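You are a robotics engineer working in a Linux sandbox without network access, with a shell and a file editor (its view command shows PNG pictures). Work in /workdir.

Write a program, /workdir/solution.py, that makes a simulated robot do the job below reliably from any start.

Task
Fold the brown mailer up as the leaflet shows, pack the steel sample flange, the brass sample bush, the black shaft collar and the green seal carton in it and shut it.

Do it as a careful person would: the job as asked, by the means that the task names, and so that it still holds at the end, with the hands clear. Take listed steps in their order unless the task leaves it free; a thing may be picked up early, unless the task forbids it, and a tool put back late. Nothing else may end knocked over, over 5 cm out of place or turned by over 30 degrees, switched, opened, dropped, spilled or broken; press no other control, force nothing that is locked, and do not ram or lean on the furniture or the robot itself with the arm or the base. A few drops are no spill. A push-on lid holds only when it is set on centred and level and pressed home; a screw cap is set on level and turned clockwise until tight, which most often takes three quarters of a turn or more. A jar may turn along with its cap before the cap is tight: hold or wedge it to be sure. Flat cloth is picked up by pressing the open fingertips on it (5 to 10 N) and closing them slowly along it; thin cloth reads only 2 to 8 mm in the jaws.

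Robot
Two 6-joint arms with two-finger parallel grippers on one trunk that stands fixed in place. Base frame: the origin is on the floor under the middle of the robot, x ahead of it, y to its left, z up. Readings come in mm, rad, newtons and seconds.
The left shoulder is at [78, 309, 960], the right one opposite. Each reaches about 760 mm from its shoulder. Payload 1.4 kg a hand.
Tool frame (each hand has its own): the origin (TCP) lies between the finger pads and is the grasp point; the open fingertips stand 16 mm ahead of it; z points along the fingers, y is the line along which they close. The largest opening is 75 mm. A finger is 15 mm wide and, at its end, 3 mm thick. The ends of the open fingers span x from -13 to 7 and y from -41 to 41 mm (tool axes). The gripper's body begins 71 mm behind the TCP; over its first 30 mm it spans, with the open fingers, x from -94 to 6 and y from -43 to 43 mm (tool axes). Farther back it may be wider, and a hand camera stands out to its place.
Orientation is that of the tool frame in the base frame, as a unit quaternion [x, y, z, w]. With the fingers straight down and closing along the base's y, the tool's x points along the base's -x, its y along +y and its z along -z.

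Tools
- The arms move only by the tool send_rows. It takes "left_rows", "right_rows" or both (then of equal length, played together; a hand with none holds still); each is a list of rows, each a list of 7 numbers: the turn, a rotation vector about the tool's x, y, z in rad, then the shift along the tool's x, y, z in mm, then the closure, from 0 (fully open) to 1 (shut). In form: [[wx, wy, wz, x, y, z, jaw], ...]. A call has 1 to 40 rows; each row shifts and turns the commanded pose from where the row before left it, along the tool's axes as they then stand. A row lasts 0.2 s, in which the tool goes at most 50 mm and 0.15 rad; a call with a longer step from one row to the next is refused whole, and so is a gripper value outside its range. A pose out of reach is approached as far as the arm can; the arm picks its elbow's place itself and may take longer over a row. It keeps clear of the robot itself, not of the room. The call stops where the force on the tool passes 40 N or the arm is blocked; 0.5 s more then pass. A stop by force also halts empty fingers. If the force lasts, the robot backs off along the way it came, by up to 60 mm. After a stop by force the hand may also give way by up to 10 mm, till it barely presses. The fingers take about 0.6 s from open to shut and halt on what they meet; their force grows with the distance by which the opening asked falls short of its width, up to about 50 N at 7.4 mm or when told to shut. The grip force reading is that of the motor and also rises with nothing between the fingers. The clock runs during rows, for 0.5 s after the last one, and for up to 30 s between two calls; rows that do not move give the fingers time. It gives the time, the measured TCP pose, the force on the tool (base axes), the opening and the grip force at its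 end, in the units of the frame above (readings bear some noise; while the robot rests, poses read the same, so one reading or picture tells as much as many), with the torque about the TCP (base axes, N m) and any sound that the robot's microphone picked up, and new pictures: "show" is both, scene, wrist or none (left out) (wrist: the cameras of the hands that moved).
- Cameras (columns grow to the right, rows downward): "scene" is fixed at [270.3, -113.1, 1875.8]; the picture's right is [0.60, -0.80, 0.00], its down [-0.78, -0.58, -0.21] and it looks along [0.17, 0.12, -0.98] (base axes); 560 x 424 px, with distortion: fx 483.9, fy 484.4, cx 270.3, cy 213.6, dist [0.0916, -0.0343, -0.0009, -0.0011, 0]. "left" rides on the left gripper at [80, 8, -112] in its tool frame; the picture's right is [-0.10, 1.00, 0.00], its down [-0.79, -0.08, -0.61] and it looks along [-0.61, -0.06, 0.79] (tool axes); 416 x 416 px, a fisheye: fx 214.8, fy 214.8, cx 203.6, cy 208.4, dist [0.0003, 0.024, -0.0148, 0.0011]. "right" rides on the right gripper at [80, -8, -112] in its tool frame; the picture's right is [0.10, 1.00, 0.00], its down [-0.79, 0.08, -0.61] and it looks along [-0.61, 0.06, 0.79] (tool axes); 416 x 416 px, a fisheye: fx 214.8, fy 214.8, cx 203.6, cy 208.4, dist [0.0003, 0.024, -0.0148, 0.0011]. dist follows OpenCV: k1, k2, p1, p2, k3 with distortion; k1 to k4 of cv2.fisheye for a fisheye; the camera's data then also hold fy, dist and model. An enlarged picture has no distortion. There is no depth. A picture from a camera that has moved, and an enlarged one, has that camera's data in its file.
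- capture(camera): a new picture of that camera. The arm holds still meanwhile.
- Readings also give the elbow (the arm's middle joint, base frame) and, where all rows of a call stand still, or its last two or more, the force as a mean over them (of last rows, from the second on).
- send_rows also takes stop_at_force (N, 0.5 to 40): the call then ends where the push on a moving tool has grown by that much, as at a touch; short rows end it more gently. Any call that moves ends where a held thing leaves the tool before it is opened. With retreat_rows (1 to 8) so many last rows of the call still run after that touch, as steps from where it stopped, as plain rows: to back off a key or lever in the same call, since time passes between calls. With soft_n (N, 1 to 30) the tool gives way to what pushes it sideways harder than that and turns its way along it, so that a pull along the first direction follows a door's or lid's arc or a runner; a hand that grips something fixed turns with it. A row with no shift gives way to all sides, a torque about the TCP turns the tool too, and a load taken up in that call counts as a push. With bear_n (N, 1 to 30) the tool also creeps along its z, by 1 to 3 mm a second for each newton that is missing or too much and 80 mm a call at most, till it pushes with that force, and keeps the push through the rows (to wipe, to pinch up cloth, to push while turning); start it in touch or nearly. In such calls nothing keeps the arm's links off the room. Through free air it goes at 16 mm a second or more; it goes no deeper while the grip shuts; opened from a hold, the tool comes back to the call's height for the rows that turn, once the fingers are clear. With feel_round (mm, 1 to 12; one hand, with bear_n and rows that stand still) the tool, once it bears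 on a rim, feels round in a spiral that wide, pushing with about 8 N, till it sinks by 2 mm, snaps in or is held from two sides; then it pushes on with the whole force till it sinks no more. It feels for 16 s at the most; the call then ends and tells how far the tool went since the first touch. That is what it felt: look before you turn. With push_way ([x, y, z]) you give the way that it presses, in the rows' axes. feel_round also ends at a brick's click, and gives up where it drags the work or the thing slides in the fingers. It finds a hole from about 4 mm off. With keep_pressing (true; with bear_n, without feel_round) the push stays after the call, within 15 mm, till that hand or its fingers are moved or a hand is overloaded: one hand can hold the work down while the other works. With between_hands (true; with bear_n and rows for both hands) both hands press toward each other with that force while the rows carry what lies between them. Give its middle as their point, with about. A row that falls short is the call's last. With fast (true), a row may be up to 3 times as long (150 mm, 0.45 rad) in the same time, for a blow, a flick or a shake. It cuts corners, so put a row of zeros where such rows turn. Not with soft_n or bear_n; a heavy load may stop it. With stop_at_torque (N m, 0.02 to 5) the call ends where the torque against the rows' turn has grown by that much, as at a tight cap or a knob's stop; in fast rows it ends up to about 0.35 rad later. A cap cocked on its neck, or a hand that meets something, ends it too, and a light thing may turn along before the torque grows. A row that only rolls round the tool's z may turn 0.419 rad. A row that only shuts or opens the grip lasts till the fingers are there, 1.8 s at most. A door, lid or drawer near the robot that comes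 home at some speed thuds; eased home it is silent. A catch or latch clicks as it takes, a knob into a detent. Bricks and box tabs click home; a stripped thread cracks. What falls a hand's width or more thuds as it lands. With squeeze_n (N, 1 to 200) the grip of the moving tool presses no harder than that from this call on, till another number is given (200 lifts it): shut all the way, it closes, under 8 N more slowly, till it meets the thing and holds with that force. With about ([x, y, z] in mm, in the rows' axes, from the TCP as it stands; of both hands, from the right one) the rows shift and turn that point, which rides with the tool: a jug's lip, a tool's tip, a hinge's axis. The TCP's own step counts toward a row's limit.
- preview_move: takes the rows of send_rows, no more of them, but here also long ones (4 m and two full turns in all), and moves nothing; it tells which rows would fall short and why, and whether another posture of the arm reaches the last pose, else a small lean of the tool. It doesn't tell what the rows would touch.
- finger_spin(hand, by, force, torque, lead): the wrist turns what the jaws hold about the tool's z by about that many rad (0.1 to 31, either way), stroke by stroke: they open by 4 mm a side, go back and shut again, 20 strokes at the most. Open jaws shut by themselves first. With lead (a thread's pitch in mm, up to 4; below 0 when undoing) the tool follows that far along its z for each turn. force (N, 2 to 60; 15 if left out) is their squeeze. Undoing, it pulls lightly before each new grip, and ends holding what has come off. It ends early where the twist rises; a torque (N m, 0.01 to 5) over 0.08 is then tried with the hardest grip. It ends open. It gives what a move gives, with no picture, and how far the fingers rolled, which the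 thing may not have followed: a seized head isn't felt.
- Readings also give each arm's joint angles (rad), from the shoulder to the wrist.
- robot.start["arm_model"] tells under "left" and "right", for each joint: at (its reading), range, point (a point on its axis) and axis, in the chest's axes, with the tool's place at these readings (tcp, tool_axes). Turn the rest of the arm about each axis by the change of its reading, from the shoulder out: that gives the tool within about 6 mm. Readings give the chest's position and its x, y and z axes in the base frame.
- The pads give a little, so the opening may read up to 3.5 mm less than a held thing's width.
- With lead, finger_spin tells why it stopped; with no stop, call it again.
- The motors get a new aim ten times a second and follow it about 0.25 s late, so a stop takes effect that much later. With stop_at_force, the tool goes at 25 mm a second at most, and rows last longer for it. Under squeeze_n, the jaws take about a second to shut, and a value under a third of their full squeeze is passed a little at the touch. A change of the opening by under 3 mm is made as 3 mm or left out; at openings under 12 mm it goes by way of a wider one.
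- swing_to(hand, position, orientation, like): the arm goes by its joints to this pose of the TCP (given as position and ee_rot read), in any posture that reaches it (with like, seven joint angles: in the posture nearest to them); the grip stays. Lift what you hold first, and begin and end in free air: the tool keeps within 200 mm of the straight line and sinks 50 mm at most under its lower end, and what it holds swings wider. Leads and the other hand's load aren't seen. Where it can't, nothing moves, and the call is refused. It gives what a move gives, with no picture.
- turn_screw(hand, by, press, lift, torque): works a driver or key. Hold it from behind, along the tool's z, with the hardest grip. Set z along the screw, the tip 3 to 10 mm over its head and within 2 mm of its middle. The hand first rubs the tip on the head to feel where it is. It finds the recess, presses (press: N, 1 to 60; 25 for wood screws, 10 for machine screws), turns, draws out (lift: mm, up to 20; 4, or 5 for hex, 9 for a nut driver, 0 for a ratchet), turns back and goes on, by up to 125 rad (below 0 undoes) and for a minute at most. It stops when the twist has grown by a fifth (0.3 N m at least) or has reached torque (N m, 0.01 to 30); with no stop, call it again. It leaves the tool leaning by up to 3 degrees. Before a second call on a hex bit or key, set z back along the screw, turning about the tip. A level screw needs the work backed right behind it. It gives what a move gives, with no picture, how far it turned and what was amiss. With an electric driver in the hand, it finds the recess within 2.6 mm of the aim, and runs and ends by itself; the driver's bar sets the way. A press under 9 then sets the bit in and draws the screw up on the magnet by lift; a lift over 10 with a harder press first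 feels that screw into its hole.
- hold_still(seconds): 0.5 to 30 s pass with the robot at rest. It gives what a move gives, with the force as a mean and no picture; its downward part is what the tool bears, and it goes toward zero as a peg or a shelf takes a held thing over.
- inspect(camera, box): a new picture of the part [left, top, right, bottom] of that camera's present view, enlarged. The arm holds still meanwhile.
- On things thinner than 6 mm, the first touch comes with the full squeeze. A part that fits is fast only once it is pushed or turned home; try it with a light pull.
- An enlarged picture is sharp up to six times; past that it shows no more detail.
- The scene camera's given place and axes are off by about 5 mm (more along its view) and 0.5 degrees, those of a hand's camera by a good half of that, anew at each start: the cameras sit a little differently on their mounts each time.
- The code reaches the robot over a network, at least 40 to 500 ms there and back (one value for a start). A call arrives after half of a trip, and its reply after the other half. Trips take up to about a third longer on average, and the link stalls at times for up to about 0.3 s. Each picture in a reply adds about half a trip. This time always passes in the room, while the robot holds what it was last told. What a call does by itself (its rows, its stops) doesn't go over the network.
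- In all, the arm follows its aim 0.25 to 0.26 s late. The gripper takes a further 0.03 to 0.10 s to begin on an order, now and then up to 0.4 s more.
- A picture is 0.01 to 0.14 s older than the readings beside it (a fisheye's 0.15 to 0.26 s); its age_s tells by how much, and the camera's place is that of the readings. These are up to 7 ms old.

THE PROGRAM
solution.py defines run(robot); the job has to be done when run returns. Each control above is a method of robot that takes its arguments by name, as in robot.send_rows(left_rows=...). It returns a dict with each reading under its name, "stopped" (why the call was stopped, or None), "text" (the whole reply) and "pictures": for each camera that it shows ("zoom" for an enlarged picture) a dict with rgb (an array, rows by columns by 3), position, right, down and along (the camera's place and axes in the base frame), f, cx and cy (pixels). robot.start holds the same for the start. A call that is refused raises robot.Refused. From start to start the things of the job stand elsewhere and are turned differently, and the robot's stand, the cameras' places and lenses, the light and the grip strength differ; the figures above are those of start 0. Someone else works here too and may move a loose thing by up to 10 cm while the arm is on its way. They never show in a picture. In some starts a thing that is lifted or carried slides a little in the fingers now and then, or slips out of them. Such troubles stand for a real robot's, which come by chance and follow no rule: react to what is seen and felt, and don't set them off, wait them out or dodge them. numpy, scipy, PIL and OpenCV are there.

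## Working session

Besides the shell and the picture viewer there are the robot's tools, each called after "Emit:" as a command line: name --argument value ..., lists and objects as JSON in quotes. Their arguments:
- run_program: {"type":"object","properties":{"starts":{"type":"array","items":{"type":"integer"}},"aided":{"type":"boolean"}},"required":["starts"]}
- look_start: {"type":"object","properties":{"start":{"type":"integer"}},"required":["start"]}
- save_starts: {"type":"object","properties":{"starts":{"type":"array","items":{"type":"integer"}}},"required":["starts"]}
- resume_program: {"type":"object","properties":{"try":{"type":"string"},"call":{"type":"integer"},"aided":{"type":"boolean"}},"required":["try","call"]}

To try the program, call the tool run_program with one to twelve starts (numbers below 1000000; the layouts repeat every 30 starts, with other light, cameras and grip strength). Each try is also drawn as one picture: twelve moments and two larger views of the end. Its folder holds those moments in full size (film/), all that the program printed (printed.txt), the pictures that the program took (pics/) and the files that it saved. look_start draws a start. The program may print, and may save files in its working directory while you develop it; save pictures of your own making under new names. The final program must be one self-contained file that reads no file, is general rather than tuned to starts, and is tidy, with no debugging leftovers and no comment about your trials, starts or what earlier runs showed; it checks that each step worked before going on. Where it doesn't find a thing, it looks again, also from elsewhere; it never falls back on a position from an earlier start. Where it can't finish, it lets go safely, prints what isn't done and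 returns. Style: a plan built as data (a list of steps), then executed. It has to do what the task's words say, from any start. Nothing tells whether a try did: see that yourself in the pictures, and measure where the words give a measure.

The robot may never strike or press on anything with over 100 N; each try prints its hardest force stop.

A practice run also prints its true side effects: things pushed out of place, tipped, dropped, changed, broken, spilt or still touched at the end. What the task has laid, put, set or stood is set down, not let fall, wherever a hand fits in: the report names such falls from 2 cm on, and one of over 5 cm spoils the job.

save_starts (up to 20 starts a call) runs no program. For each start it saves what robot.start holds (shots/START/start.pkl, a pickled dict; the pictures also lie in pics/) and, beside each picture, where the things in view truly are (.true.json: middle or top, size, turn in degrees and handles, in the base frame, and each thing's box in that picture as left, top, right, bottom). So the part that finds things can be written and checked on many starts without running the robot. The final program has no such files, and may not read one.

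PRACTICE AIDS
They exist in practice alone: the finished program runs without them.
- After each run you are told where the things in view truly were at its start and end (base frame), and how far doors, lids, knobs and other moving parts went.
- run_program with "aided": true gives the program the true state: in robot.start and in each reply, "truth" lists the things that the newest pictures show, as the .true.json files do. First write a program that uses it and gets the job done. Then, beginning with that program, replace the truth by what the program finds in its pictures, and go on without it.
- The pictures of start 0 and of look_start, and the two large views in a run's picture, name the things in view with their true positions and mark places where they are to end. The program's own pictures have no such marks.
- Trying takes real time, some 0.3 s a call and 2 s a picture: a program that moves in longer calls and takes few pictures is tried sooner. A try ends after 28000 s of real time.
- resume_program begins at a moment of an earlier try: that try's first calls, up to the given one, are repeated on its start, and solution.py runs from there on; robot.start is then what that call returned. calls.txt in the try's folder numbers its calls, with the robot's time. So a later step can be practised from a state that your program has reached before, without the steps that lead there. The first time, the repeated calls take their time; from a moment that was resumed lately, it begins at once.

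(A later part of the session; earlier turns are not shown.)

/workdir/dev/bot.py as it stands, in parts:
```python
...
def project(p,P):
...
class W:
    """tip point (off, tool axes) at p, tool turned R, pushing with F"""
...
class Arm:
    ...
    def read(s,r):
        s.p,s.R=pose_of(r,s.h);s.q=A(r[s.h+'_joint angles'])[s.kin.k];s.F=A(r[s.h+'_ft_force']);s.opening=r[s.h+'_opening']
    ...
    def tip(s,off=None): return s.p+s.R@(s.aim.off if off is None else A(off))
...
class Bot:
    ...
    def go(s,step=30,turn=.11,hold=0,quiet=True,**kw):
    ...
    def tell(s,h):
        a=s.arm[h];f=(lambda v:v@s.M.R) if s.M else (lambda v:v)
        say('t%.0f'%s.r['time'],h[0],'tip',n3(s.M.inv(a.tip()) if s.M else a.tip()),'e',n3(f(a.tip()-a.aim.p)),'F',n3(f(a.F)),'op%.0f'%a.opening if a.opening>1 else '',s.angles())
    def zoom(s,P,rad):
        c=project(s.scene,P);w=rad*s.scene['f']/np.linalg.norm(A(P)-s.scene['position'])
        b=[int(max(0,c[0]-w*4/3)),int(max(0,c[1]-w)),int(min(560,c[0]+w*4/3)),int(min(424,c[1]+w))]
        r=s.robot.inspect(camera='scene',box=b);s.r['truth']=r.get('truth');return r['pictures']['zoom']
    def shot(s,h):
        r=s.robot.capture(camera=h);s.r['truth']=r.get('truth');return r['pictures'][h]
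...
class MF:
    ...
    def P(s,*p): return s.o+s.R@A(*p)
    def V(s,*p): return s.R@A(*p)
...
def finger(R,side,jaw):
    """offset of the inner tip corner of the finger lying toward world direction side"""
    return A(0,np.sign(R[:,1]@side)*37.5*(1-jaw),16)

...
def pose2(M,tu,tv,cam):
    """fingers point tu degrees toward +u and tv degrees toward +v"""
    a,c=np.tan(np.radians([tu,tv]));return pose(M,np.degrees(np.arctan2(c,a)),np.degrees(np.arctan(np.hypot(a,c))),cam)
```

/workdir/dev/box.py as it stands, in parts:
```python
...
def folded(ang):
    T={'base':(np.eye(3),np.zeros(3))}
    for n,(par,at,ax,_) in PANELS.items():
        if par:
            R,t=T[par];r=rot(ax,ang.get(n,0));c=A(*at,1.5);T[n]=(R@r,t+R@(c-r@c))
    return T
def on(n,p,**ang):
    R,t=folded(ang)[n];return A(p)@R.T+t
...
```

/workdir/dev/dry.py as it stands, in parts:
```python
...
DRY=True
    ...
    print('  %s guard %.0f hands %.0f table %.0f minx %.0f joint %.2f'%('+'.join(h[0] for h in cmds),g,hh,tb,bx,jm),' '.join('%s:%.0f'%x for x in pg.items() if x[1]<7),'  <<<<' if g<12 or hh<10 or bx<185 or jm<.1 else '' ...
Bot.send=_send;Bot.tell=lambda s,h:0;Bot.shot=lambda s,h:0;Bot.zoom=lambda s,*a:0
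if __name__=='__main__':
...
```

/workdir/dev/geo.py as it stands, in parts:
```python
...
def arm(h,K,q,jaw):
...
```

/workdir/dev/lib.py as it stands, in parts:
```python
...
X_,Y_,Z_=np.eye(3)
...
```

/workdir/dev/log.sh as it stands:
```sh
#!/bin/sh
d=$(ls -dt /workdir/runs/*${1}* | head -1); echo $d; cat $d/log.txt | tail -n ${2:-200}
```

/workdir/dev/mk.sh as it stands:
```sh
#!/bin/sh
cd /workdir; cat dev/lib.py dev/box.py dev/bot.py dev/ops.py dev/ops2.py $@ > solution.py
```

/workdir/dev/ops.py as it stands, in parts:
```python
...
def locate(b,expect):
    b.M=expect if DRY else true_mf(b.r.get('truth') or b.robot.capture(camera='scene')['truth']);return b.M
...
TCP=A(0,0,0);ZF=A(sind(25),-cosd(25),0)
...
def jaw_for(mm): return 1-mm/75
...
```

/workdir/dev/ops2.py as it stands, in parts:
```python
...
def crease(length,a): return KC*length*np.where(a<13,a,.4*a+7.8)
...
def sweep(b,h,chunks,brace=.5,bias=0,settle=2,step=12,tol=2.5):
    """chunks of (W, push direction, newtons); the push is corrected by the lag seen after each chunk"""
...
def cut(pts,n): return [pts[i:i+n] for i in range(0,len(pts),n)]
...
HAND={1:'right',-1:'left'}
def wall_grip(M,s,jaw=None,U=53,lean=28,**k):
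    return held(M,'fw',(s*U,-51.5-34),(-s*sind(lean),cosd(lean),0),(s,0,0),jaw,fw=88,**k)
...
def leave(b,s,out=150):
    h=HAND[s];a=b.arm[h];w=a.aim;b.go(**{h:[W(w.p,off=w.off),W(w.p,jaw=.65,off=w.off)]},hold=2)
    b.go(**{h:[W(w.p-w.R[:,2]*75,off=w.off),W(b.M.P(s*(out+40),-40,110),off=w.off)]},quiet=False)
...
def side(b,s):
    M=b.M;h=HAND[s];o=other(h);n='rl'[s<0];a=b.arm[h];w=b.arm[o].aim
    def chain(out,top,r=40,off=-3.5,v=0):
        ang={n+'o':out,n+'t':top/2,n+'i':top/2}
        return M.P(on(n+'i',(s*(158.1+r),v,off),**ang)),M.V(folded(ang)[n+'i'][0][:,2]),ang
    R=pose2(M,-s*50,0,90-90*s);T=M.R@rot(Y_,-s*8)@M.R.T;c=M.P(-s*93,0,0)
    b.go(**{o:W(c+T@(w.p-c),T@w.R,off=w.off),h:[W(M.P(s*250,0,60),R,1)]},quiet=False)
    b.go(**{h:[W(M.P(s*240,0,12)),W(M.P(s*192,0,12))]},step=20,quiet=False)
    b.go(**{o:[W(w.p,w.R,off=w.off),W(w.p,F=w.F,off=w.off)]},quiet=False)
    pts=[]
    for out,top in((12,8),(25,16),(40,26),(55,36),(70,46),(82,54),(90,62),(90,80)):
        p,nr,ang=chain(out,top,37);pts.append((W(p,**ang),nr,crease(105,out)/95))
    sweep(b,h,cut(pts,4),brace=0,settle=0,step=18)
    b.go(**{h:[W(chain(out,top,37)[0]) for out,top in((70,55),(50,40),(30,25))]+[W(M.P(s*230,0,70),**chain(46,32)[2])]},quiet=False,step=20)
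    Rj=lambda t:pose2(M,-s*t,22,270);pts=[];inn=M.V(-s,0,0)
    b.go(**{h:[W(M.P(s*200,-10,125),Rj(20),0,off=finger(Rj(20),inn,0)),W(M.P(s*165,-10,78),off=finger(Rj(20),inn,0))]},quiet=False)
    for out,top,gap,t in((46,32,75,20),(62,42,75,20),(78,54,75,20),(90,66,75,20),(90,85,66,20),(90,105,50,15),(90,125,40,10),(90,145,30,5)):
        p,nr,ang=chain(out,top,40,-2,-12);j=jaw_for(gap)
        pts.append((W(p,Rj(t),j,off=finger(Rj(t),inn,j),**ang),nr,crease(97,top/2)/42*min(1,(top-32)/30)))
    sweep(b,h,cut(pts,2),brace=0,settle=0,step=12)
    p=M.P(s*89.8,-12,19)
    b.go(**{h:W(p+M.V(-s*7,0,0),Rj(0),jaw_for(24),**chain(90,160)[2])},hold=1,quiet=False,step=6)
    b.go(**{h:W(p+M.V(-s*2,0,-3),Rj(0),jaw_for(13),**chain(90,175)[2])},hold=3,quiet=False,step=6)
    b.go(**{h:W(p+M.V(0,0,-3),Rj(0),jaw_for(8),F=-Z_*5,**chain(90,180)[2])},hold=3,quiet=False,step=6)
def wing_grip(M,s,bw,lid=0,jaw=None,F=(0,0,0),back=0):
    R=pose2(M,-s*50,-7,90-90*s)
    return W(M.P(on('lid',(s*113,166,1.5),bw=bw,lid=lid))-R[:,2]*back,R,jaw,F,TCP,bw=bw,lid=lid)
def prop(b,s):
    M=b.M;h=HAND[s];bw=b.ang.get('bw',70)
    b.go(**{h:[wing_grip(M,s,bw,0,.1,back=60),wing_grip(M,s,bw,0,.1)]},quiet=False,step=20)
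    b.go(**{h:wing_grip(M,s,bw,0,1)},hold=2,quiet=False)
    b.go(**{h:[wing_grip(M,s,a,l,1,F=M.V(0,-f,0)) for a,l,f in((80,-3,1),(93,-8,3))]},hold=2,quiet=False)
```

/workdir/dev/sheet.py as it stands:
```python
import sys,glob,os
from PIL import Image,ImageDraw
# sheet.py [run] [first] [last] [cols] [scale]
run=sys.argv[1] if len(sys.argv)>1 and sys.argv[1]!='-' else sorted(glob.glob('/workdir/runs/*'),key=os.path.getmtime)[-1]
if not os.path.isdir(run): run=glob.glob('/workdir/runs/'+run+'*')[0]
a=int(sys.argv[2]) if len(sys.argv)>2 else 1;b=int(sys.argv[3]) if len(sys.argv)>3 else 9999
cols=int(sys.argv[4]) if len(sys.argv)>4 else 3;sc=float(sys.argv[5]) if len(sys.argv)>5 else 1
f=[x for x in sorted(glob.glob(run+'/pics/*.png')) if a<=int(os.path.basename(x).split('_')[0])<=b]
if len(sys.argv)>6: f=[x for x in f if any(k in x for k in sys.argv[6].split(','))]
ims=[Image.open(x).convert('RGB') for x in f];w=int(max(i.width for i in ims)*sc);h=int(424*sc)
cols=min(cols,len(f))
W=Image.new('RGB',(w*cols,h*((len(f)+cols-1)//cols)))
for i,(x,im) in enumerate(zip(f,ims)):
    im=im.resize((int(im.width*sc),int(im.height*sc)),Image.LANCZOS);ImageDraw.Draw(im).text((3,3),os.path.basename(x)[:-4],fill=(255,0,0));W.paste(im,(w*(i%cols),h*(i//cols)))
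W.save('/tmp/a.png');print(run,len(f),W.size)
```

Emit:
resume_program --try "035_start14" --call 88 --aided true

```text
start 14: the program ran to its end; ended at 233 s after 10 calls; force stops 0; side effects: sample box left dust is still touched; sample box right inner is still touched; picture: runs/036_start14/film.png
truly, at the start (base frame, mm): brown mailer middle [414.0, -15.0, 721.0], turned -84.0 degrees; steel sample flange middle [363.0, 288.0, 729.0], turned -167.0 degrees; brown mailer inside top [418.0, -15.0, 723.0], turned -84.0 degrees; brass sample bush middle [500.0, 265.0, 730.0], turned 93.0 degrees; black shaft collar middle [505.0, -233.0, 729.0], turned 64.0 degrees; green seal carton middle [566.0, -346.0, 729.0], turned -19.0 degrees; brown mailer left front ear middle [324.0, 89.0, 721.0], turned to -0.0 degrees (shut 90.0, open 0.0); brown mailer left outer wall middle [402.0, 107.0, 721.0], turned to -0.0 degrees (shut 90.0, open 0.0); brown mailer left wall top middle [398.0, 139.0, 721.0], turned to -0.0 degrees (shut 90.0, open 0.0); brown mailer left inner wall middle [395.0, 170.0, 721.0], turned to -0.0 degrees (shut 90.0, open 0.0); brown mailer front wall middle [334.0, -23.0, 721.0], turned to 0.0 degrees (shut 90.0, open 0.0); brown mailer left back ear middle [481.0, 105.0, 721.0], turned to 0.0 degrees (shut 90.0, open 0.0); brown mailer back wall middle [494.0, -7.0, 721.0], turned to -0.0 degrees (shut 90.0, open 0.0); brown mailer right front ear middle [347.0, -135.0, 721.0], turned to -0.0 degrees (shut 90.0, open 0.0); brown mailer left lid wing middle [563.0, 104.0, 721.0], turned to 0.0 degrees (shut 90.0, open 0.0); brown mailer right outer wall middle [427.0, -137.0, 721.0], turned to -0.0 degrees (shut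 90.0, open 0.0)
truly, at the end (base frame, mm): brown mailer middle [383.0, -11.0, 722.0], turned -86.0 degrees; steel sample flange middle [363.0, 288.0, 729.0], turned -167.0 degrees; brown mailer inside top [387.0, -11.0, 723.0], turned -86.0 degrees; brass sample bush middle [500.0, 265.0, 730.0], turned 93.0 degrees; black shaft collar middle [519.0, -245.0, 729.0], turned 49.0 degrees; green seal carton middle [566.0, -346.0, 729.0], turned -19.0 degrees; brown mailer left lid wing middle [430.0, 96.0, 830.0], turned to -5.1 degrees (shut 90.0, open 0.0); brown mailer right front ear middle [358.0, -103.0, 751.0], turned to 89.2 degrees (shut 90.0, open 0.0); brown mailer right inner wall middle [389.0, -89.0, 759.0], turned to 106.3 degrees (shut 90.0, open 0.0); brown mailer right outer wall middle [390.0, -105.0, 751.0], turned to 88.2 degrees (shut 90.0, open 0.0); brown mailer right wall top middle [390.0, -103.0, 782.0], turned to 49.8 degrees (shut 90.0, open 0.0); brown mailer right back ear middle [418.0, -99.0, 749.0], turned to 89.4 degrees (shut 90.0, open 0.0); brown mailer left back ear middle [429.0, 105.0, 749.0], turned to -9.6 degrees (shut 90.0, open 0.0); brown mailer front wall middle [329.0, -15.0, 750.0], turned to 85.3 degrees (shut 90.0, open 0.0); brown mailer right lid wing middle [444.0, -110.0, 830.0], turned to 0.5 degrees (shut 90.0, open 0.0); brown mailer back wall middle [434.0, -7.0, 751.0], turned to 90.8 degrees (shut 90.0, open 0.0)
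truly, parts that move: brown mailer left front ear turns from 90 (shut) to 0 (open) degrees: -0 at the start, -0.8 to -0 on the way, -0.8 at the end; brown mailer left outer wall turns from 90 (shut) to 0 (open) degrees: -0 at the start, -0 to 0.7 on the way, 0.5 at the end; brown mailer left wall top turns from 90 (shut) to 0 (open) degrees: -0 at the start, -0 to 1.2 on the way, 1.1 at the end; brown mailer left inner wall turns from 90 (shut) to 0 (open) degrees: -0 at the start, -0 to 0.2 on the way, 0.2 at the end; brown mailer front wall turns from 90 (shut) to 0 (open) degrees: 0 at the start, 0 to 85.6 on the way, 85.3 at the end; brown mailer left back ear turns from 90 (shut) to 0 (open) degrees: 0 at the start, -9.6 to 0 on the way, -9.6 at the end; brown mailer back wall turns from 90 (shut) to 0 (open) degrees: -0 at the start, -0 to 90.8 on the way, 90.8 at the end; brown mailer right front ear turns from 90 (shut) to 0 (open) degrees: -0 at the start, -0 to 90 on the way, 89.2 at the end
```

```bash
cd /workdir; sh dev/log.sh | grep -v lag; python3 dev/sheet.py - 119 999 3 .9 right,zoom
```

```text
/workdir/runs/036_start14
t222 l tip -117,51,108 e -3,-8,-4 F -2,2,9 op2 lw=-8 ri=100 rfe=89 rt=42 ro=88 rbe=89 lbe=-10 fw=85 bw=91 @389,-13,-82
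t222 l tip -117,51,108 e -3,-8,-4 F -2,2,9 op2 lw=-8 ri=100 rfe=89 rt=42 ro=88 rbe=89 lbe=-10 fw=85 bw=91 @389,-13,-82
t224 r tip 84,-17,27 e 1,-5,-3 F -0,1,0 op25 lw=-7 rfe=89 ri=109 ro=89 rt=50 rbe=89 lbe=-10 fw=85 bw=91 @387,-12,-83
t226 r tip 87,-21,24 e 1,-9,-6 F -2,1,1 op16 lw=-6 rfe=90 ri=119 ro=90 rt=53 rbe=90 lbe=-10 fw=85 bw=91 @385,-11,-84
t227 r tip 88,-25,22 e -2,-13,-8 F -1,1,2 op11 lw=-5 rfe=90 ri=121 ro=90 rt=58 rbe=90 lbe=-10 fw=85 lid=-4 @383,-11,-85
t229 r tip 88,-27,21 e -1,-15,-9 F -3,4,10 op10 lw=-5 rfe=90 ri=120 ro=90 rt=59 rbe=90 lbe=-10 fw=85 lid=-4 @383,-11,-86
t229 l tip -115,57,109 e -2,-9,-4 F 1,2,8 op2 lw=-5 rfe=90 ri=120 ro=90 rt=59 rbe=90 lbe=-10 fw=85 lid=-4 @383,-11,-86
t233 r tip 87,-23,25 e -3,-11,-5 F -2,-0,-0 op38 lw=-5 rfe=89 ri=106 ro=88 rt=50 rbe=89 lbe=-10 fw=85 bw=91 @383,-11,-86
/workdir/runs/036_start14 4 (1512, 762)
```

```bash
cd /workdir; tail -8 runs/036_start14/calls.txt
cat >> dev/ops2.py <<'E'
def closeup(b,h,P,w=45):
    p=b.shot(h);c=project(p,P);r=b.robot.inspect(camera=h,box=[int(c[0]-w),int(c[1]-w),int(c[0]+w),int(c[1]+w)]);return r['pictures']['zoom']
E
cat > dev/t20.py <<'E'
def run(robot):
    b=Bot(robot,'036');a=b.R
    M=locate(b,b.M);closeup(b,'right',M.P(90,-40,58),35)
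    p=a.tip();g=lambda w,**k:b.go(right=w,quiet=False,hold=3,step=6,**k)
    g([W(p),W(p,jaw=jaw_for(16))]);closeup(b,'right',M.P(90,-40,58),35)
    p=M.P(87,-5,10)
    g(W(p,jaw=jaw_for(16),F=-Z_*3));closeup(b,'right',M.P(90,-40,58),35)
    g(W(a.tip(),pose2(M,6,22,270),jaw=jaw_for(13),F=-Z_*3))
    g(W(a.tip(),pose2(M,8,22,270),jaw=jaw_for(9),F=-Z_*3));closeup(b,'right',M.P(90,-40,58),35)
    g(W(a.tip(),pose2(M,8,22,270),jaw=1,F=-Z_*12));closeup(b,'right',M.P(90,-40,58),35)
    g([W(a.tip()),W(a.tip(),jaw=.5)]);closeup(b,'right',M.P(90,-40,58),35)
E
sh dev/mk.sh dev/t20.py
```

```text
91 224.1 s send_rows
92 225.7 s send_rows
93 227.3 s send_rows
94 229.1 s send_rows
95 229.4 s capture
96 229.8 s inspect
97 232.6 s send_rows
98 232.8 s capture
```

Emit:
resume_program --try "036_start14" --call 94 --aided true

```text
start 14: the program ran to its end; ended at 247 s after 18 calls; force stops 0; side effects: sample box left dust is still touched; sample box right inner is still touched; picture: runs/037_start14/film.png
truly, at the start (base frame, mm): brown mailer middle [414.0, -15.0, 721.0], turned -84.0 degrees; steel sample flange middle [363.0, 288.0, 729.0], turned -167.0 degrees; brown mailer inside top [418.0, -15.0, 723.0], turned -84.0 degrees; brass sample bush middle [500.0, 265.0, 730.0], turned 93.0 degrees; black shaft collar middle [505.0, -233.0, 729.0], turned 64.0 degrees; green seal carton middle [566.0, -346.0, 729.0], turned -19.0 degrees; brown mailer left front ear middle [324.0, 89.0, 721.0], turned to -0.0 degrees (shut 90.0, open 0.0); brown mailer left outer wall middle [402.0, 107.0, 721.0], turned to -0.0 degrees (shut 90.0, open 0.0); brown mailer left wall top middle [398.0, 139.0, 721.0], turned to -0.0 degrees (shut 90.0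, open 0.0); brown mailer left inner wall middle [395.0, 170.0, 721.0], turned to -0.0 degrees (shut 90.0, open 0.0); brown mailer front wall middle [334.0, -23.0, 721.0], turned to 0.0 degrees (shut 90.0, open 0.0); brown mailer left back ear middle [481.0, 105.0, 721.0], turned to 0.0 degrees (shut 90.0, open 0.0); brown mailer back wall middle [494.0, -7.0, 721.0], turned to -0.0 degrees (shut 90.0, open 0.0); brown mailer right front ear middle [347.0, -135.0, 721.0], turned to -0.0 degrees (shut 90.0, open 0.0); brown mailer left lid wing middle [563.0, 104.0, 721.0], turned to 0.0 degrees (shut 90.0, open 0.0); brown mailer right outer wall middle [427.0, -137.0, 721.0], turned to -0.0 degrees (shut 90.0, open 0.0)
truly, at the end (base frame, mm): brown mailer middle [376.0, -8.0, 722.0], turned -90.0 degrees; steel sample flange middle [363.0, 288.0, 729.0], turned -167.0 degrees; brown mailer inside top [380.0, -8.0, 723.0], turned -90.0 degrees; brass sample bush middle [500.0, 265.0, 730.0], turned 93.0 degrees; black shaft collar middle [519.0, -245.0, 729.0], turned 49.0 degrees; green seal carton middle [566.0, -346.0, 729.0], turned -19.0 degrees; brown mailer left lid wing middle [430.0, 96.0, 830.0], turned to -1.1 degrees (shut 90.0, open 0.0); brown mailer right front ear middle [345.0, -98.0, 751.0], turned to 89.3 degrees (shut 90.0, open 0.0); brown mailer right outer wall middle [377.0, -102.0, 751.0], turned to 88.7 degrees (shut 90.0, open 0.0); brown mailer right inner wall middle [377.0, -87.0, 757.0], turned to 105.6 degrees (shut 90.0, open 0.0); brown mailer right wall top middle [377.0, -99.0, 782.0], turned to 55.1 degrees (shut 90.0, open 0.0); brown mailer left back ear middle [431.0, 105.0, 749.0], turned to -9.6 degrees (shut 90.0, open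 0.0); brown mailer front wall middle [323.0, -8.0, 750.0], turned to 85.3 degrees (shut 90.0, open 0.0); brown mailer back wall middle [427.0, -8.0, 751.0], turned to 90.9 degrees (shut 90.0, open 0.0); brown mailer lid middle [430.0, -7.0, 829.0], turned to -4.0 degrees (shut 90.0, open 0.0); brown mailer right lid wing middle [430.0, -111.0, 830.0], turned to 0.4 degrees (shut 90.0, open 0.0)
truly, parts that move: brown mailer left front ear turns from 90 (shut) to 0 (open) degrees: -0 at the start, -0 to -0 on the way, -0 at the end; brown mailer left outer wall turns from 90 (shut) to 0 (open) degrees: -0 at the start, -0 to -0 on the way, -0 at the end; brown mailer left wall top turns from 90 (shut) to 0 (open) degrees: -0 at the start, -0 to -0 on the way, -0 at the end; brown mailer left inner wall turns from 90 (shut) to 0 (open) degrees: -0 at the start, -0 to -0 on the way, -0 at the end; brown mailer front wall turns from 90 (shut) to 0 (open) degrees: 0 at the start, 0 to 85.4 on the way, 85.3 at the end; brown mailer left back ear turns from 90 (shut) to 0 (open) degrees: 0 at the start, -9.6 to 0 on the way, -9.6 at the end; brown mailer back wall turns from 90 (shut) to 0 (open) degrees: -0 at the start, -0 to 90.9 on the way, 90.9 at the end; brown mailer right front ear turns from 90 (shut) to 0 (open) degrees: -0 at the start, -0 to 90 on the way, 89.3 at the end
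```

```bash
cd /workdir; sh dev/log.sh | grep -v lag; python3 dev/sheet.py - 126 999 3 .9 zoom
```

```text
/workdir/runs/037_start14
t233 r tip 88,-18,21 e -5,-3,0 F -1,0,1 op16 lw=-4 rfe=89 ri=114 ro=90 rt=55 lbe=-10 fw=85 bw=91 lid=-4 @380,-11,-87
t236 r tip 91,-13,7 e 4,-8,-3 F -0,-0,0 op16 lw=-5 rfe=90 ro=90 ri=118 rt=55 rbe=90 lbe=-10 fw=85 bw=91 @382,-12,-86
t238 r tip 91,-17,5 e -0,-4,-1 F 2,-3,2 op12 lw=-4 rfe=90 ro=90 ri=120 rt=58 lbe=-10 fw=85 bw=91 lid=-4 @380,-11,-87
t240 r tip 90,-21,5 e -1,-4,-1 F 6,-5,8 op11 lw=-2 rfe=90 ro=90 ri=120 rt=60 lbe=-10 fw=85 bw=91 lid=-4 @378,-10,-88
t243 r tip 87,-24,4 e -2,-3,-0 F 8,-3,13 op9 rfe=90 ro=90 ri=120 rt=60 lbe=-10 fw=85 bw=91 lid=-4 @377,-8,-89
t246 r tip 82,-26,7 e -6,-2,3 F -0,-1,-0 op37 rfe=89 ro=89 ri=106 rt=55 lbe=-10 fw=85 bw=91 lid=-4 @376,-8,-90
/workdir/runs/037_start14 6 (1122, 762)
```

View /tmp/a.png

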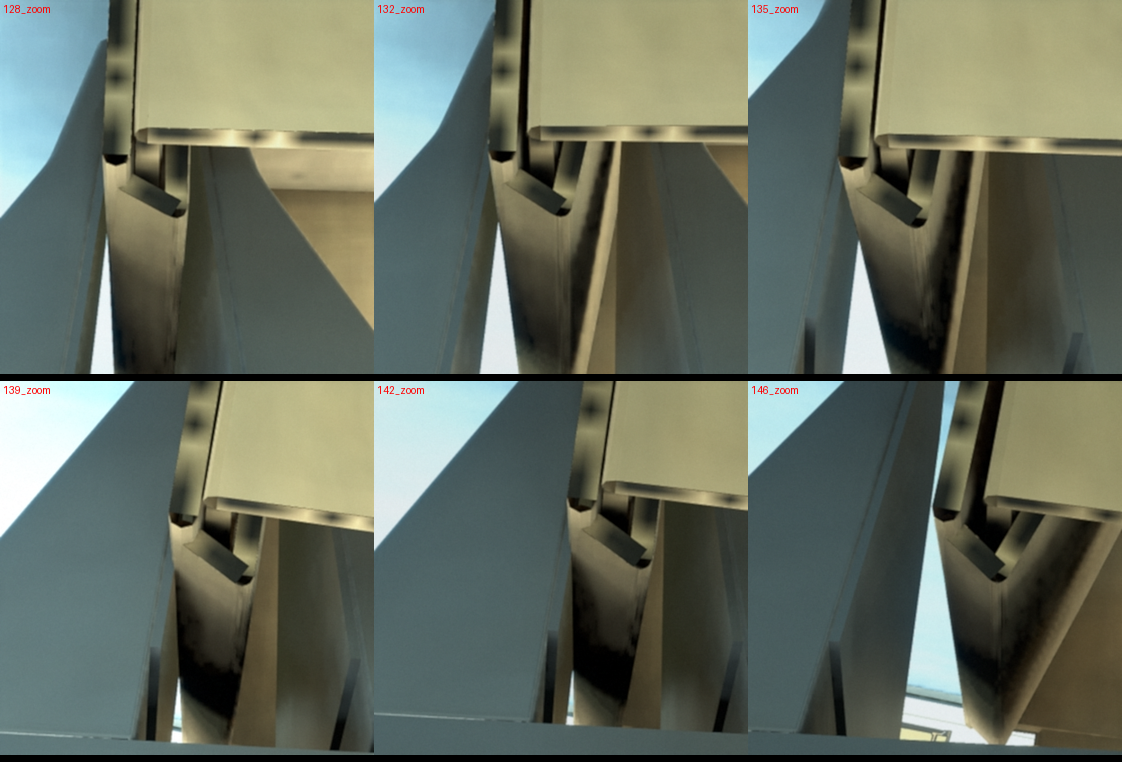

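```bash
cd /workdir
python3 - <<'E'
s=open('dev/ops2.py').read()
i=s.index("    Rj=lambda t:");j=s.index("def wing_grip(")
s=s[:i]+'''def roll(b,s,V=-12):
    M=b.M;h=HAND[s];n='rl'[s<0];a=b.arm[h]
    def chain(out,top,inner,r):
        ang={n+'o':out,n+'t':top,n+'i':inner};T=folded(ang)[n+'i'][0]
        return M.P(on(n+'i',(s*(158.1+r),V,-2),**ang)),M.V(T[:,2]),M.V(s*T[:,0]),ang
    Rj=lambda t:pose2(M,-s*t,22,270);pts=[];inn=M.V(-s,0,0)
    b.go(**{h:[W(M.P(s*200,V,125),Rj(20),0,off=finger(Rj(20),inn,0)),W(M.P(s*163,V,74),off=finger(Rj(20),inn,0))]},quiet=False)
    for out,top,inner,gap,t in((46,24,2,75,20),(62,28,4,75,22),(78,38,8,75,25),(90,48,12,75,28),(90,60,24,75,32),(90,68,36,70,35),(90,72,43,66,36),(90,75,48,62,36)):
        p,nr,al,ang=chain(out,top,inner,32);j=jaw_for(gap);f=crease(97,top)/38*min(1,(top-24)/15)
        pts.append((W(p,Rj(t),j,F=al*f*.6*(inner>20),off=finger(Rj(t),inn,j),**ang),nr,f))
    sweep(b,h,cut(pts,2),brace=0,settle=0,step=12)
    w=a.aim;j=jaw_for(45)
    b.go(**{h:W(w.p,jaw=j,F=w.F,off=finger(w.R,inn,j))},quiet=False)
    p=a.tip(finger(w.R,-inn,j))
    for gap,t,top,inner in((38,29,80,56),(30,20,85,66),(21,10,88,78),(14,3,88,86),(9,0,90,90)):
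        j=jaw_for(gap);b.go(**{h:W(p,Rj(t),j,F=-Z_*4,off=finger(Rj(t),-inn,j),**chain(90,top,inner,0)[3])},quiet=False,hold=1)
'''+s[j:]
open('dev/ops2.py','w').write(s)
E
cat > dev/t21.py <<'E'
def run(robot):
    b=Bot(robot,'033');a=b.R
    if DRY:
        b.M=M=MF((402,-5),-89);b.ang=dict(fw=85,bw=68,lid=0,rfe=84,rbe=75,ro=45,rt=24,ri=0);b.go(left=wall_grip(M,-1,1,F=-Z_*14),right=W(M.P(229,0,70),pose2(M,-50,0,0),1));print('---')
    M=locate(b,b.M)
    roll(b,1);closeup(b,'right',M.P(90,-40,58),35)
    b.go(right=[W(a.aim.p,off=a.aim.off),W(a.aim.p+M.V(8,0,0),jaw=.5,off=a.aim.off)],hold=2,quiet=False)
E
python3 dev/dry.py dev/t21.py;  sh dev/mk.sh dev/t21.py; grep -n " 17[4-9]\.\| 18[01]\." runs/033_start14/calls.txt
```

```text
  l+r guard 304 hands 99 table 31 minx 170 joint 0.13 l.fw:-1   <<<<
---
  r guard 238 hands 99 table 59 minx 258 joint 0.41 l.fw:-1 r.ri:5 
  r guard 203 hands 99 table 61 minx 264 joint 0.79 l.fw:-1 r.ri:-1 
  r guard 152 hands 62 table 57 minx 263 joint 0.83 l.fw:-1 r.ri:4 
  r guard 156 hands 62 table 26 minx 256 joint 0.82 l.fw:-1 
  r guard 166 hands 70 table 18 minx 255 joint 0.82 l.fw:-1 r.ri:4 
  r guard 154 hands 71 table 27 minx 262 joint 0.82 l.fw:-1 r.ri:5 
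  r guard 140 hands 64 table 27 minx 257 joint 0.83 l.fw:-1 r.rfe:6 r.ro:7 r.ri:3 
  r guard 121 hands 57 table 29 minx 255 joint 0.86 l.fw:-1 r.rfe:4 r.ro:5 r.rt:6 r.ri:3 
  r guard 93 hands 48 table 31 minx 251 joint 0.92 l.fw:-1 r.rfe:2 r.ro:2 r.rt:3 r.ri:1 
  r guard 74 hands 42 table 32 minx 251 joint 0.99 l.fw:-1 r.rfe:-0 r.ro:1 r.rt:1 r.ri:-0 
  r guard 67 hands 40 table 32 minx 251 joint 1.05 l.fw:-1 r.rfe:-1 r.ro:-0 r.rt:-1 r.ri:-1 
63:63 177.1 s send_rows
64:64 181.1 s send_rowsTraceback (most recent call last):
  File "/workdir/dev/dry.py", line 57, in <module>
    run(Fake(int(sys.argv[2]) if len(sys.argv)>2 else 14))
    ~~~^^^^^^^^^^^^^^^^^^^^^^^^^^^^^^^^^^^^^^^^^^^^^^^^^^^
  File "<string>", line 6, in run
  File "<string>", line 133, in closeup
  File "<string>", line 8, in project
TypeError: 'int' object is not subscriptable
```

Emit:
resume_program --try "033_start14" --call 63 --aided true

```text
start 14: the program ran to its end; ended at 204 s after 16 calls; force stops 0; side effects: sample box front is still touched; sample box right inner is still touched; picture: runs/038_start14/film.png
truly, at the start (base frame, mm): brown mailer middle [414.0, -15.0, 721.0], turned -84.0 degrees; steel sample flange middle [363.0, 288.0, 729.0], turned -167.0 degrees; brown mailer inside top [418.0, -15.0, 723.0], turned -84.0 degrees; brass sample bush middle [500.0, 265.0, 730.0], turned 93.0 degrees; black shaft collar middle [505.0, -233.0, 729.0], turned 64.0 degrees; green seal carton middle [566.0, -346.0, 729.0], turned -19.0 degrees; brown mailer left front ear middle [324.0, 89.0, 721.0], turned to -0.0 degrees (shut 90.0, open 0.0); brown mailer left outer wall middle [402.0, 107.0, 721.0], turned to -0.0 degrees (shut 90.0, open 0.0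); brown mailer left wall top middle [398.0, 139.0, 721.0], turned to -0.0 degrees (shut 90.0, open 0.0); brown mailer left inner wall middle [395.0, 170.0, 721.0], turned to -0.0 degrees (shut 90.0, open 0.0); brown mailer front wall middle [334.0, -23.0, 721.0], turned to 0.0 degrees (shut 90.0, open 0.0); brown mailer left back ear middle [481.0, 105.0, 721.0], turned to 0.0 degrees (shut 90.0, open 0.0); brown mailer back wall middle [494.0, -7.0, 721.0], turned to -0.0 degrees (shut 90.0, open 0.0); brown mailer right front ear middle [347.0, -135.0, 721.0], turned to -0.0 degrees (shut 90.0, open 0.0); brown mailer left lid wing middle [563.0, 104.0, 721.0], turned to 0.0 degrees (shut 90.0, open 0.0); brown mailer right outer wall middle [427.0, -137.0, 721.0], turned to -0.0 degrees (shut 90.0, open 0.0)
truly, at the end (base frame, mm): brown mailer middle [402.0, -5.0, 722.0], turned -89.0 degrees; steel sample flange middle [363.0, 288.0, 729.0], turned -167.0 degrees; brown mailer inside top [406.0, -5.0, 723.0], turned -89.0 degrees; brass sample bush middle [500.0, 265.0, 730.0], turned 93.0 degrees; black shaft collar middle [519.0, -245.0, 729.0], turned 49.0 degrees; green seal carton middle [566.0, -346.0, 729.0], turned -19.0 degrees; brown mailer right inner wall middle [403.0, -81.0, 759.0], turned to 110.8 degrees (shut 90.0, open 0.0); brown mailer right outer wall middle [404.0, -98.0, 751.0], turned to 89.2 degrees (shut 90.0, open 0.0); brown mailer right front ear middle [372.0, -96.0, 751.0], turned to 89.3 degrees (shut 90.0, open 0.0); brown mailer right wall top middle [404.0, -96.0, 782.0], turned to 43.0 degrees (shut 90.0, open 0.0); brown mailer front wall middle [348.0, -6.0, 750.0], turned to 85.2 degrees (shut 90.0, open 0.0); brown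 mailer right back ear middle [445.0, -94.0, 756.0], turned to 89.1 degrees (shut 90.0, open 0.0); brown mailer left front ear middle [345.0, 106.0, 749.0], turned to -0.8 degrees (shut 90.0, open 0.0); brown mailer left outer wall middle [399.0, 118.0, 722.0], turned to 0.7 degrees (shut 90.0, open 0.0); brown mailer back wall middle [464.0, -3.0, 748.0], turned to 67.5 degrees (shut 90.0, open 0.0); brown mailer right lid wing middle [497.0, -106.0, 821.0], turned to 0.5 degrees (shut 90.0, open 0.0)
truly, parts that move: brown mailer left front ear turns from 90 (shut) to 0 (open) degrees: -0 at the start, -14 to -0 on the way, -0.8 at the end; brown mailer left outer wall turns from 90 (shut) to 0 (open) degrees: -0 at the start, -0 to 3 on the way, 0.7 at the end; brown mailer left wall top turns from 90 (shut) to 0 (open) degrees: -0 at the start, -0.1 to 3.4 on the way, 1.2 at the end; brown mailer left inner wall turns from 90 (shut) to 0 (open) degrees: -0 at the start, -0 to 0.2 on the way, 0.2 at the end; brown mailer front wall turns from 90 (shut) to 0 (open) degrees: 0 at the start, 0 to 143 on the way, 85.2 at the end; brown mailer left back ear turns from 90 (shut) to 0 (open) degrees: 0 at the start, -22.2 to 0 on the way, -9.6 at the end; brown mailer back wall turns from 90 (shut) to 0 (open) degrees: -0 at the start, -0 to 145.8 on the way, 67.5 at the end; brown mailer right front ear turns from 90 (shut) to 0 (open) degrees: -0 at the start, -14 to 162.9 on the way, 89.3 at the end
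```

```bash
cd /workdir; sed -i 's/^Bot.send=_send;/closeup=lambda *a:0;Bot.send=_send;/' dev/dry.py; sh dev/log.sh | grep -v lag
```

```text
/workdir/runs/038_start14
t181 r tip 161,-14,73 e -2,-2,-1 F 1,0,0 op75 fw=86 rt=24 ro=45 rfe=84 bw=70 rbe=74 @401,-4,-89
t183 r tip 119,-13,94 e -2,-1,2 F 1,1,-2 op74 fw=86 rt=25 ro=66 rfe=86 rbe=79 @401,-4,-89
t185 r tip 63,-12,83 e 1,0,-0 F 2,-2,2 op74 rt=45 ri=8 fw=85 ro=90 rfe=90 rbe=93 @401,-4,-89
t187 r tip 54,-11,56 e -1,1,-1 F -0,-0,4 op70 rt=66 ro=90 rfe=90 ri=32 fw=85 rbe=98 bw=70 @401,-4,-89
t188 r tip 57,-11,48 e -1,1,2 F -1,-0,4 op62 rt=66 ro=90 rfe=89 ri=45 fw=85 rbe=97 bw=70 @401,-4,-89
t190 r tip 58,-11,44 e 0,1,-3 F 1,-1,1 op45 rt=65 rfe=89 ro=87 ri=57 fw=85 rbe=89 bw=69 @401,-4,-89
t191 r tip 96,-8,19 e 1,-0,0 F 1,1,2 op37 rfe=89 ro=88 ri=76 rt=61 fw=85 rbe=88 bw=69 @401,-4,-89
t193 r tip 96,-9,19 e 1,-2,1 F 2,-1,1 op28 rfe=89 ro=89 ri=97 rt=54 fw=85 rbe=89 bw=69 @401,-4,-89
   !! stopped in row 3 (right hand): the held thing left the tool; the commanded pose is now the measured one
t196 r tip 95,-9,21 e -0,-2,2 F 2,-1,6 op22 rfe=89 ri=111 ro=89 rt=48 fw=85 rbe=89 bw=69 @401,-4,-89
t198 r tip 94,-10,22 e -1,-3,3 F 1,-1,6 op16 rfe=90 ri=116 ro=90 rt=51 fw=85 rbe=89 bw=68 @401,-4,-89
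   !! stopped in row 2 (right hand): the held thing left the tool; the commanded pose is now the measured one
t202 r tip 96,-8,22 e 0,-1,3 F 1,-0,5 op11 rfe=90 ri=124 ro=90 rt=51 fw=85 rbe=90 bw=68 @402,-5,-89
t204 r tip 92,-4,19 e -11,3,1 F -3,1,-2 op37 ri=111 ro=89 rfe=89 rt=43 fw=85 rbe=89 bw=68 @402,-5,-89
```

```bash
cd /workdir
python3 - <<'E'
s=open('dev/ops2.py').read()
i=s.index("def wing_grip(");j=s.index("def closeup(")
s=s[:i]+'''def wing_grip(M,s,bw,lid=0,jaw=None,F=(0,0,0),back=0):
    R=pose2(M,-s*50,-min(15,90-bw-lid),90-90*s)
    return W(M.P(on('lid',(s*113,166,1.5),bw=bw,lid=lid))-R[:,2]*back,R,jaw,F,TCP,bw=bw,lid=lid)
def prop(b,s):
    M=b.M;h=HAND[s];bw=b.ang.get('bw',70)
    b.go(**{h:[wing_grip(M,s,bw,0,.1,back=55),wing_grip(M,s,bw,0,.1)]},quiet=False,step=20)
    b.go(**{h:wing_grip(M,s,bw,0,1)},hold=2,quiet=False)
    b.go(**{h:[wing_grip(M,s,a,l,1,F=M.V(0,-f,-N)) for a,l,f,N in((bw,0,0,8),(80,-3,1,10),(91,-8,2,12))]},hold=2,quiet=False,step=10)
'''+s[j:]
open('dev/ops2.py','w').write(s)
s=open('dev/t21.py').read()
s=s.replace("    roll(b,1)","    leave(b,-1);M=locate(b,b.M);prop(b,-1);b.zoom(M.P(0,30,30),200);b.tell('left');M=locate(b,b.M)\n    roll(b,1)")
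open('dev/t21.py','w').write(s)
E
python3 dev/dry.py dev/t21.py | sed -n 3,9p;  sh dev/mk.sh dev/t21.py
```

```text
  l guard 291 hands 99 table 31 minx 273 joint 0.96 l.fw:-1 
  l guard 306 hands 99 table 53 minx 292 joint 0.80  
  l guard 413 hands 99 table 95 minx 330 joint 0.24  
  l guard 413 hands 99 table 98 minx 451 joint 0.50 l.lw:-1 
  l guard 408 hands 99 table 98 minx 382 joint 0.50 l.lw:-1 
  r guard 347 hands 99 table 59 minx 258 joint 0.41 l.lw:-1 r.ri:5 
  r guard 309 hands 99 table 61 minx 264 joint 0.79 l.lw:-1 r.ri:-1 
```

Emit:
resume_program --try "033_start14" --call 63 --aided true

```text
start 14: the program ran to its end; ended at 211 s after 20 calls; force stops 0; side effects: sample box left dust is still touched; sample box right inner is still touched; picture: runs/039_start14/film.png
truly, at the start (base frame, mm): brown mailer middle [414.0, -15.0, 721.0], turned -84.0 degrees; steel sample flange middle [363.0, 288.0, 729.0], turned -167.0 degrees; brown mailer inside top [418.0, -15.0, 723.0], turned -84.0 degrees; brass sample bush middle [500.0, 265.0, 730.0], turned 93.0 degrees; black shaft collar middle [505.0, -233.0, 729.0], turned 64.0 degrees; green seal carton middle [566.0, -346.0, 729.0], turned -19.0 degrees; brown mailer left front ear middle [324.0, 89.0, 721.0], turned to -0.0 degrees (shut 90.0, open 0.0); brown mailer left outer wall middle [402.0, 107.0, 721.0], turned to -0.0 degrees (shut 90.0, open 0.0); brown mailer left wall top middle [398.0, 139.0, 721.0], turned to -0.0 degrees (shut 90.0, open 0.0); brown mailer left inner wall middle [395.0, 170.0, 721.0], turned to -0.0 degrees (shut 90.0, open 0.0); brown mailer front wall middle [334.0, -23.0, 721.0], turned to 0.0 degrees (shut 90.0, open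 0.0); brown mailer left back ear middle [481.0, 105.0, 721.0], turned to 0.0 degrees (shut 90.0, open 0.0); brown mailer back wall middle [494.0, -7.0, 721.0], turned to -0.0 degrees (shut 90.0, open 0.0); brown mailer right front ear middle [347.0, -135.0, 721.0], turned to -0.0 degrees (shut 90.0, open 0.0); brown mailer left lid wing middle [563.0, 104.0, 721.0], turned to 0.0 degrees (shut 90.0, open 0.0); brown mailer right outer wall middle [427.0, -137.0, 721.0], turned to -0.0 degrees (shut 90.0, open 0.0)
truly, at the end (base frame, mm): brown mailer middle [407.0, -6.0, 722.0], turned -88.0 degrees; steel sample flange middle [363.0, 288.0, 729.0], turned -167.0 degrees; brown mailer inside top [411.0, -6.0, 724.0], turned -88.0 degrees; brass sample bush middle [500.0, 265.0, 730.0], turned 93.0 degrees; black shaft collar middle [519.0, -245.0, 729.0], turned 49.0 degrees; green seal carton middle [566.0, -346.0, 729.0], turned -19.0 degrees; brown mailer left lid wing middle [458.0, 99.0, 830.0], turned to -3.1 degrees (shut 90.0, open 0.0); brown mailer right front ear middle [378.0, -97.0, 752.0], turned to 89.3 degrees (shut 90.0, open 0.0); brown mailer right outer wall middle [409.0, -100.0, 752.0], turned to 88.8 degrees (shut 90.0, open 0.0); brown mailer right inner wall middle [409.0, -80.0, 755.0], turned to 55.6 degrees (shut 90.0, open 0.0); brown mailer right wall top middle [409.0, -97.0, 781.0], turned to 97.2 degrees (shut 90.0, open 0.0); brown mailer right back ear middle [439.0, -95.0, 751.0], turned to 89.3 degrees (shut 90.0, open 0.0); brown mailer left back ear middle [459.0, 108.0, 749.0], turned to -9.6 degrees (shut 90.0, open 0.0); brown mailer front wall middle [353.0, -7.0, 751.0], turned to 85.9 degrees (shut 90.0, open 0.0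); brown mailer right lid wing middle [463.0, -107.0, 831.0], turned to -1.4 degrees (shut 90.0, open 0.0); brown mailer back wall middle [459.0, -4.0, 751.0], turned to 88.9 degrees (shut 90.0, open 0.0)
truly, parts that move: brown mailer left front ear turns from 90 (shut) to 0 (open) degrees: -0 at the start, -0.9 to -0 on the way, -0.9 at the end; brown mailer left outer wall turns from 90 (shut) to 0 (open) degrees: -0 at the start, -0 to 1.9 on the way, 1.9 at the end; brown mailer left wall top turns from 90 (shut) to 0 (open) degrees: -0 at the start, -0 to 1.2 on the way, 1.2 at the end; brown mailer left inner wall turns from 90 (shut) to 0 (open) degrees: -0 at the start, -0 to 0.2 on the way, 0.2 at the end; brown mailer front wall turns from 90 (shut) to 0 (open) degrees: 0 at the start, 0 to 85.9 on the way, 85.9 at the end; brown mailer left back ear turns from 90 (shut) to 0 (open) degrees: 0 at the start, -9.6 to 0 on the way, -9.6 at the end; brown mailer back wall turns from 90 (shut) to 0 (open) degrees: -0 at the start, -0 to 88.9 on the way, 88.9 at the end; brown mailer right front ear turns from 90 (shut) to 0 (open) degrees: -0 at the start, -0 to 90 on the way, 89.3 at the end
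```

```bash
cd /workdir; sh dev/log.sh | grep -v lag
```

```text
/workdir/runs/039_start14
t182 l tip -191,-37,113 e -1,3,3 F -0,0,-1 op26 rt=24 ro=45 lbe=-10 rfe=84 rbe=74 @400,-4,-89
t185 l tip -112,92,114 e 1,1,5 F 0,-4,1 op68 lbe=-10 rt=24 bw=70 ro=45 @400,-4,-89
t186 l tip -112,88,113 e 1,-3,4 F -1,-2,3 op2 lw=-3 lbe=-10 lid=11 rt=24 bw=71 ro=44 @404,-5,-90 tilt1
t189 l tip -115,60,114 e -2,3,-2 F 0,3,10 op2 lbe=-10 rt=24 bw=88 @404,-5,-90 tilt2
t189 l tip -115,60,114 e -2,3,-2 F 0,3,10 op2 lbe=-10 rt=24 bw=88 @404,-5,-90 tilt2
t194 r tip 162,-14,75 e -1,-2,1 F 0,-1,2 op75 rt=24 lbe=-10 ro=40 rfe=84 rbe=83 @404,-5,-90 tilt2
t195 r tip 119,-14,95 e -3,-2,3 F -0,2,-1 op75 rt=24 ro=64 lbe=-10 rfe=85 rbe=87 @404,-5,-91 tilt2
t197 r tip 63,-14,82 e 1,-2,-1 F 3,-2,2 op75 rt=48 ri=8 ro=90 rfe=90 rbe=90 lbe=-10 fw=84 @402,-4,-91 tilt2
t199 r tip 52,-11,63 e -3,1,6 F 0,0,4 op70 rt=79 ro=90 rfe=90 ri=9 rbe=90 lbe=-10 fw=84 bw=88 @402,-4,-91 tilt1
t200 r tip 57,-8,47 e -1,4,1 F -1,1,3 op62 lw=-2 ro=90 rt=95 rfe=90 ri=16 rbe=90 lbe=-10 rw=-2 fw=85 bw=88 @405,-5,-89 tilt1
t202 r tip 59,-9,46 e 1,3,-1 F -1,0,0 op46 lw=-2 rt=95 ro=90 rfe=90 ri=22 rbe=90 lbe=-10 fw=85 bw=89 @405,-6,-89 tilt1
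t203 r tip 96,-6,20 e -1,-2,-0 F -1,-0,1 op38 lw=-2 rfe=90 ro=90 rt=97 ri=36 rbe=90 lbe=-10 fw=85 bw=89 @405,-5,-89 tilt1
t204 r tip 96,-9,20 e -0,-4,-1 F 1,-1,1 op28 rfe=90 ro=90 ri=53 rt=98 rbe=90 lbe=-10 fw=86 bw=89 @404,-5,-90 tilt1
t206 r tip 95,-11,20 e -2,-6,-0 F 2,-2,4 op21 rfe=89 ro=89 ri=63 rt=98 rbe=89 lbe=-10 fw=86 bw=89 @404,-5,-90 tilt1
t207 r tip 92,-11,23 e -5,-6,2 F 3,-3,8 op20 rfe=89 ri=63 ro=89 rt=98 rbe=89 lbe=-10 fw=86 bw=89 @404,-5,-90 tilt1
t208 r tip 89,-10,23 e -7,-6,2 F 4,-3,6 op20 rfe=89 ri=63 ro=89 rt=97 rbe=89 lbe=-10 fw=86 bw=89 @404,-5,-90
t211 r tip 94,-4,22 e -11,0,2 F -3,1,-1 op38 lw=-3 rfe=89 ro=89 ri=56 rt=97 rbe=89 lbe=-10 fw=86 bw=89 @407,-6,-88
```

```bash
cd /workdir
tail -5 runs/039_start14/calls.txt
cat > dev/t22.py <<'E'
def run(robot):
    b=Bot(robot,'039');a=b.R
    M=locate(b,b.M);p=M.P(89.8,-10,21)
    g=lambda w,**k:b.go(right=w,quiet=False,hold=2,step=6,**k);R=lambda t:pose2(M,-t,22,270)
    g(W(p+M.V(-8,0,0),R(0),jaw_for(26)))
    g(W(p+M.V(-4,0,0),R(2),jaw_for(18)))
    g(W(p+M.V(-2,0,0),R(4),jaw_for(14)))
    g(W(p,R(4),jaw_for(9)))
    g(W(p,R(0),1));closeup(b,'right',M.P(90,-40,58),35)
    g([W(p),W(p,jaw=.5)])
E
sh dev/mk.sh dev/t22.py
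```

```text
79 207.1 s send_rows
80 208.3 s send_rows
81 208.6 s capture
82 209.0 s inspect
83 210.8 s send_rows
```

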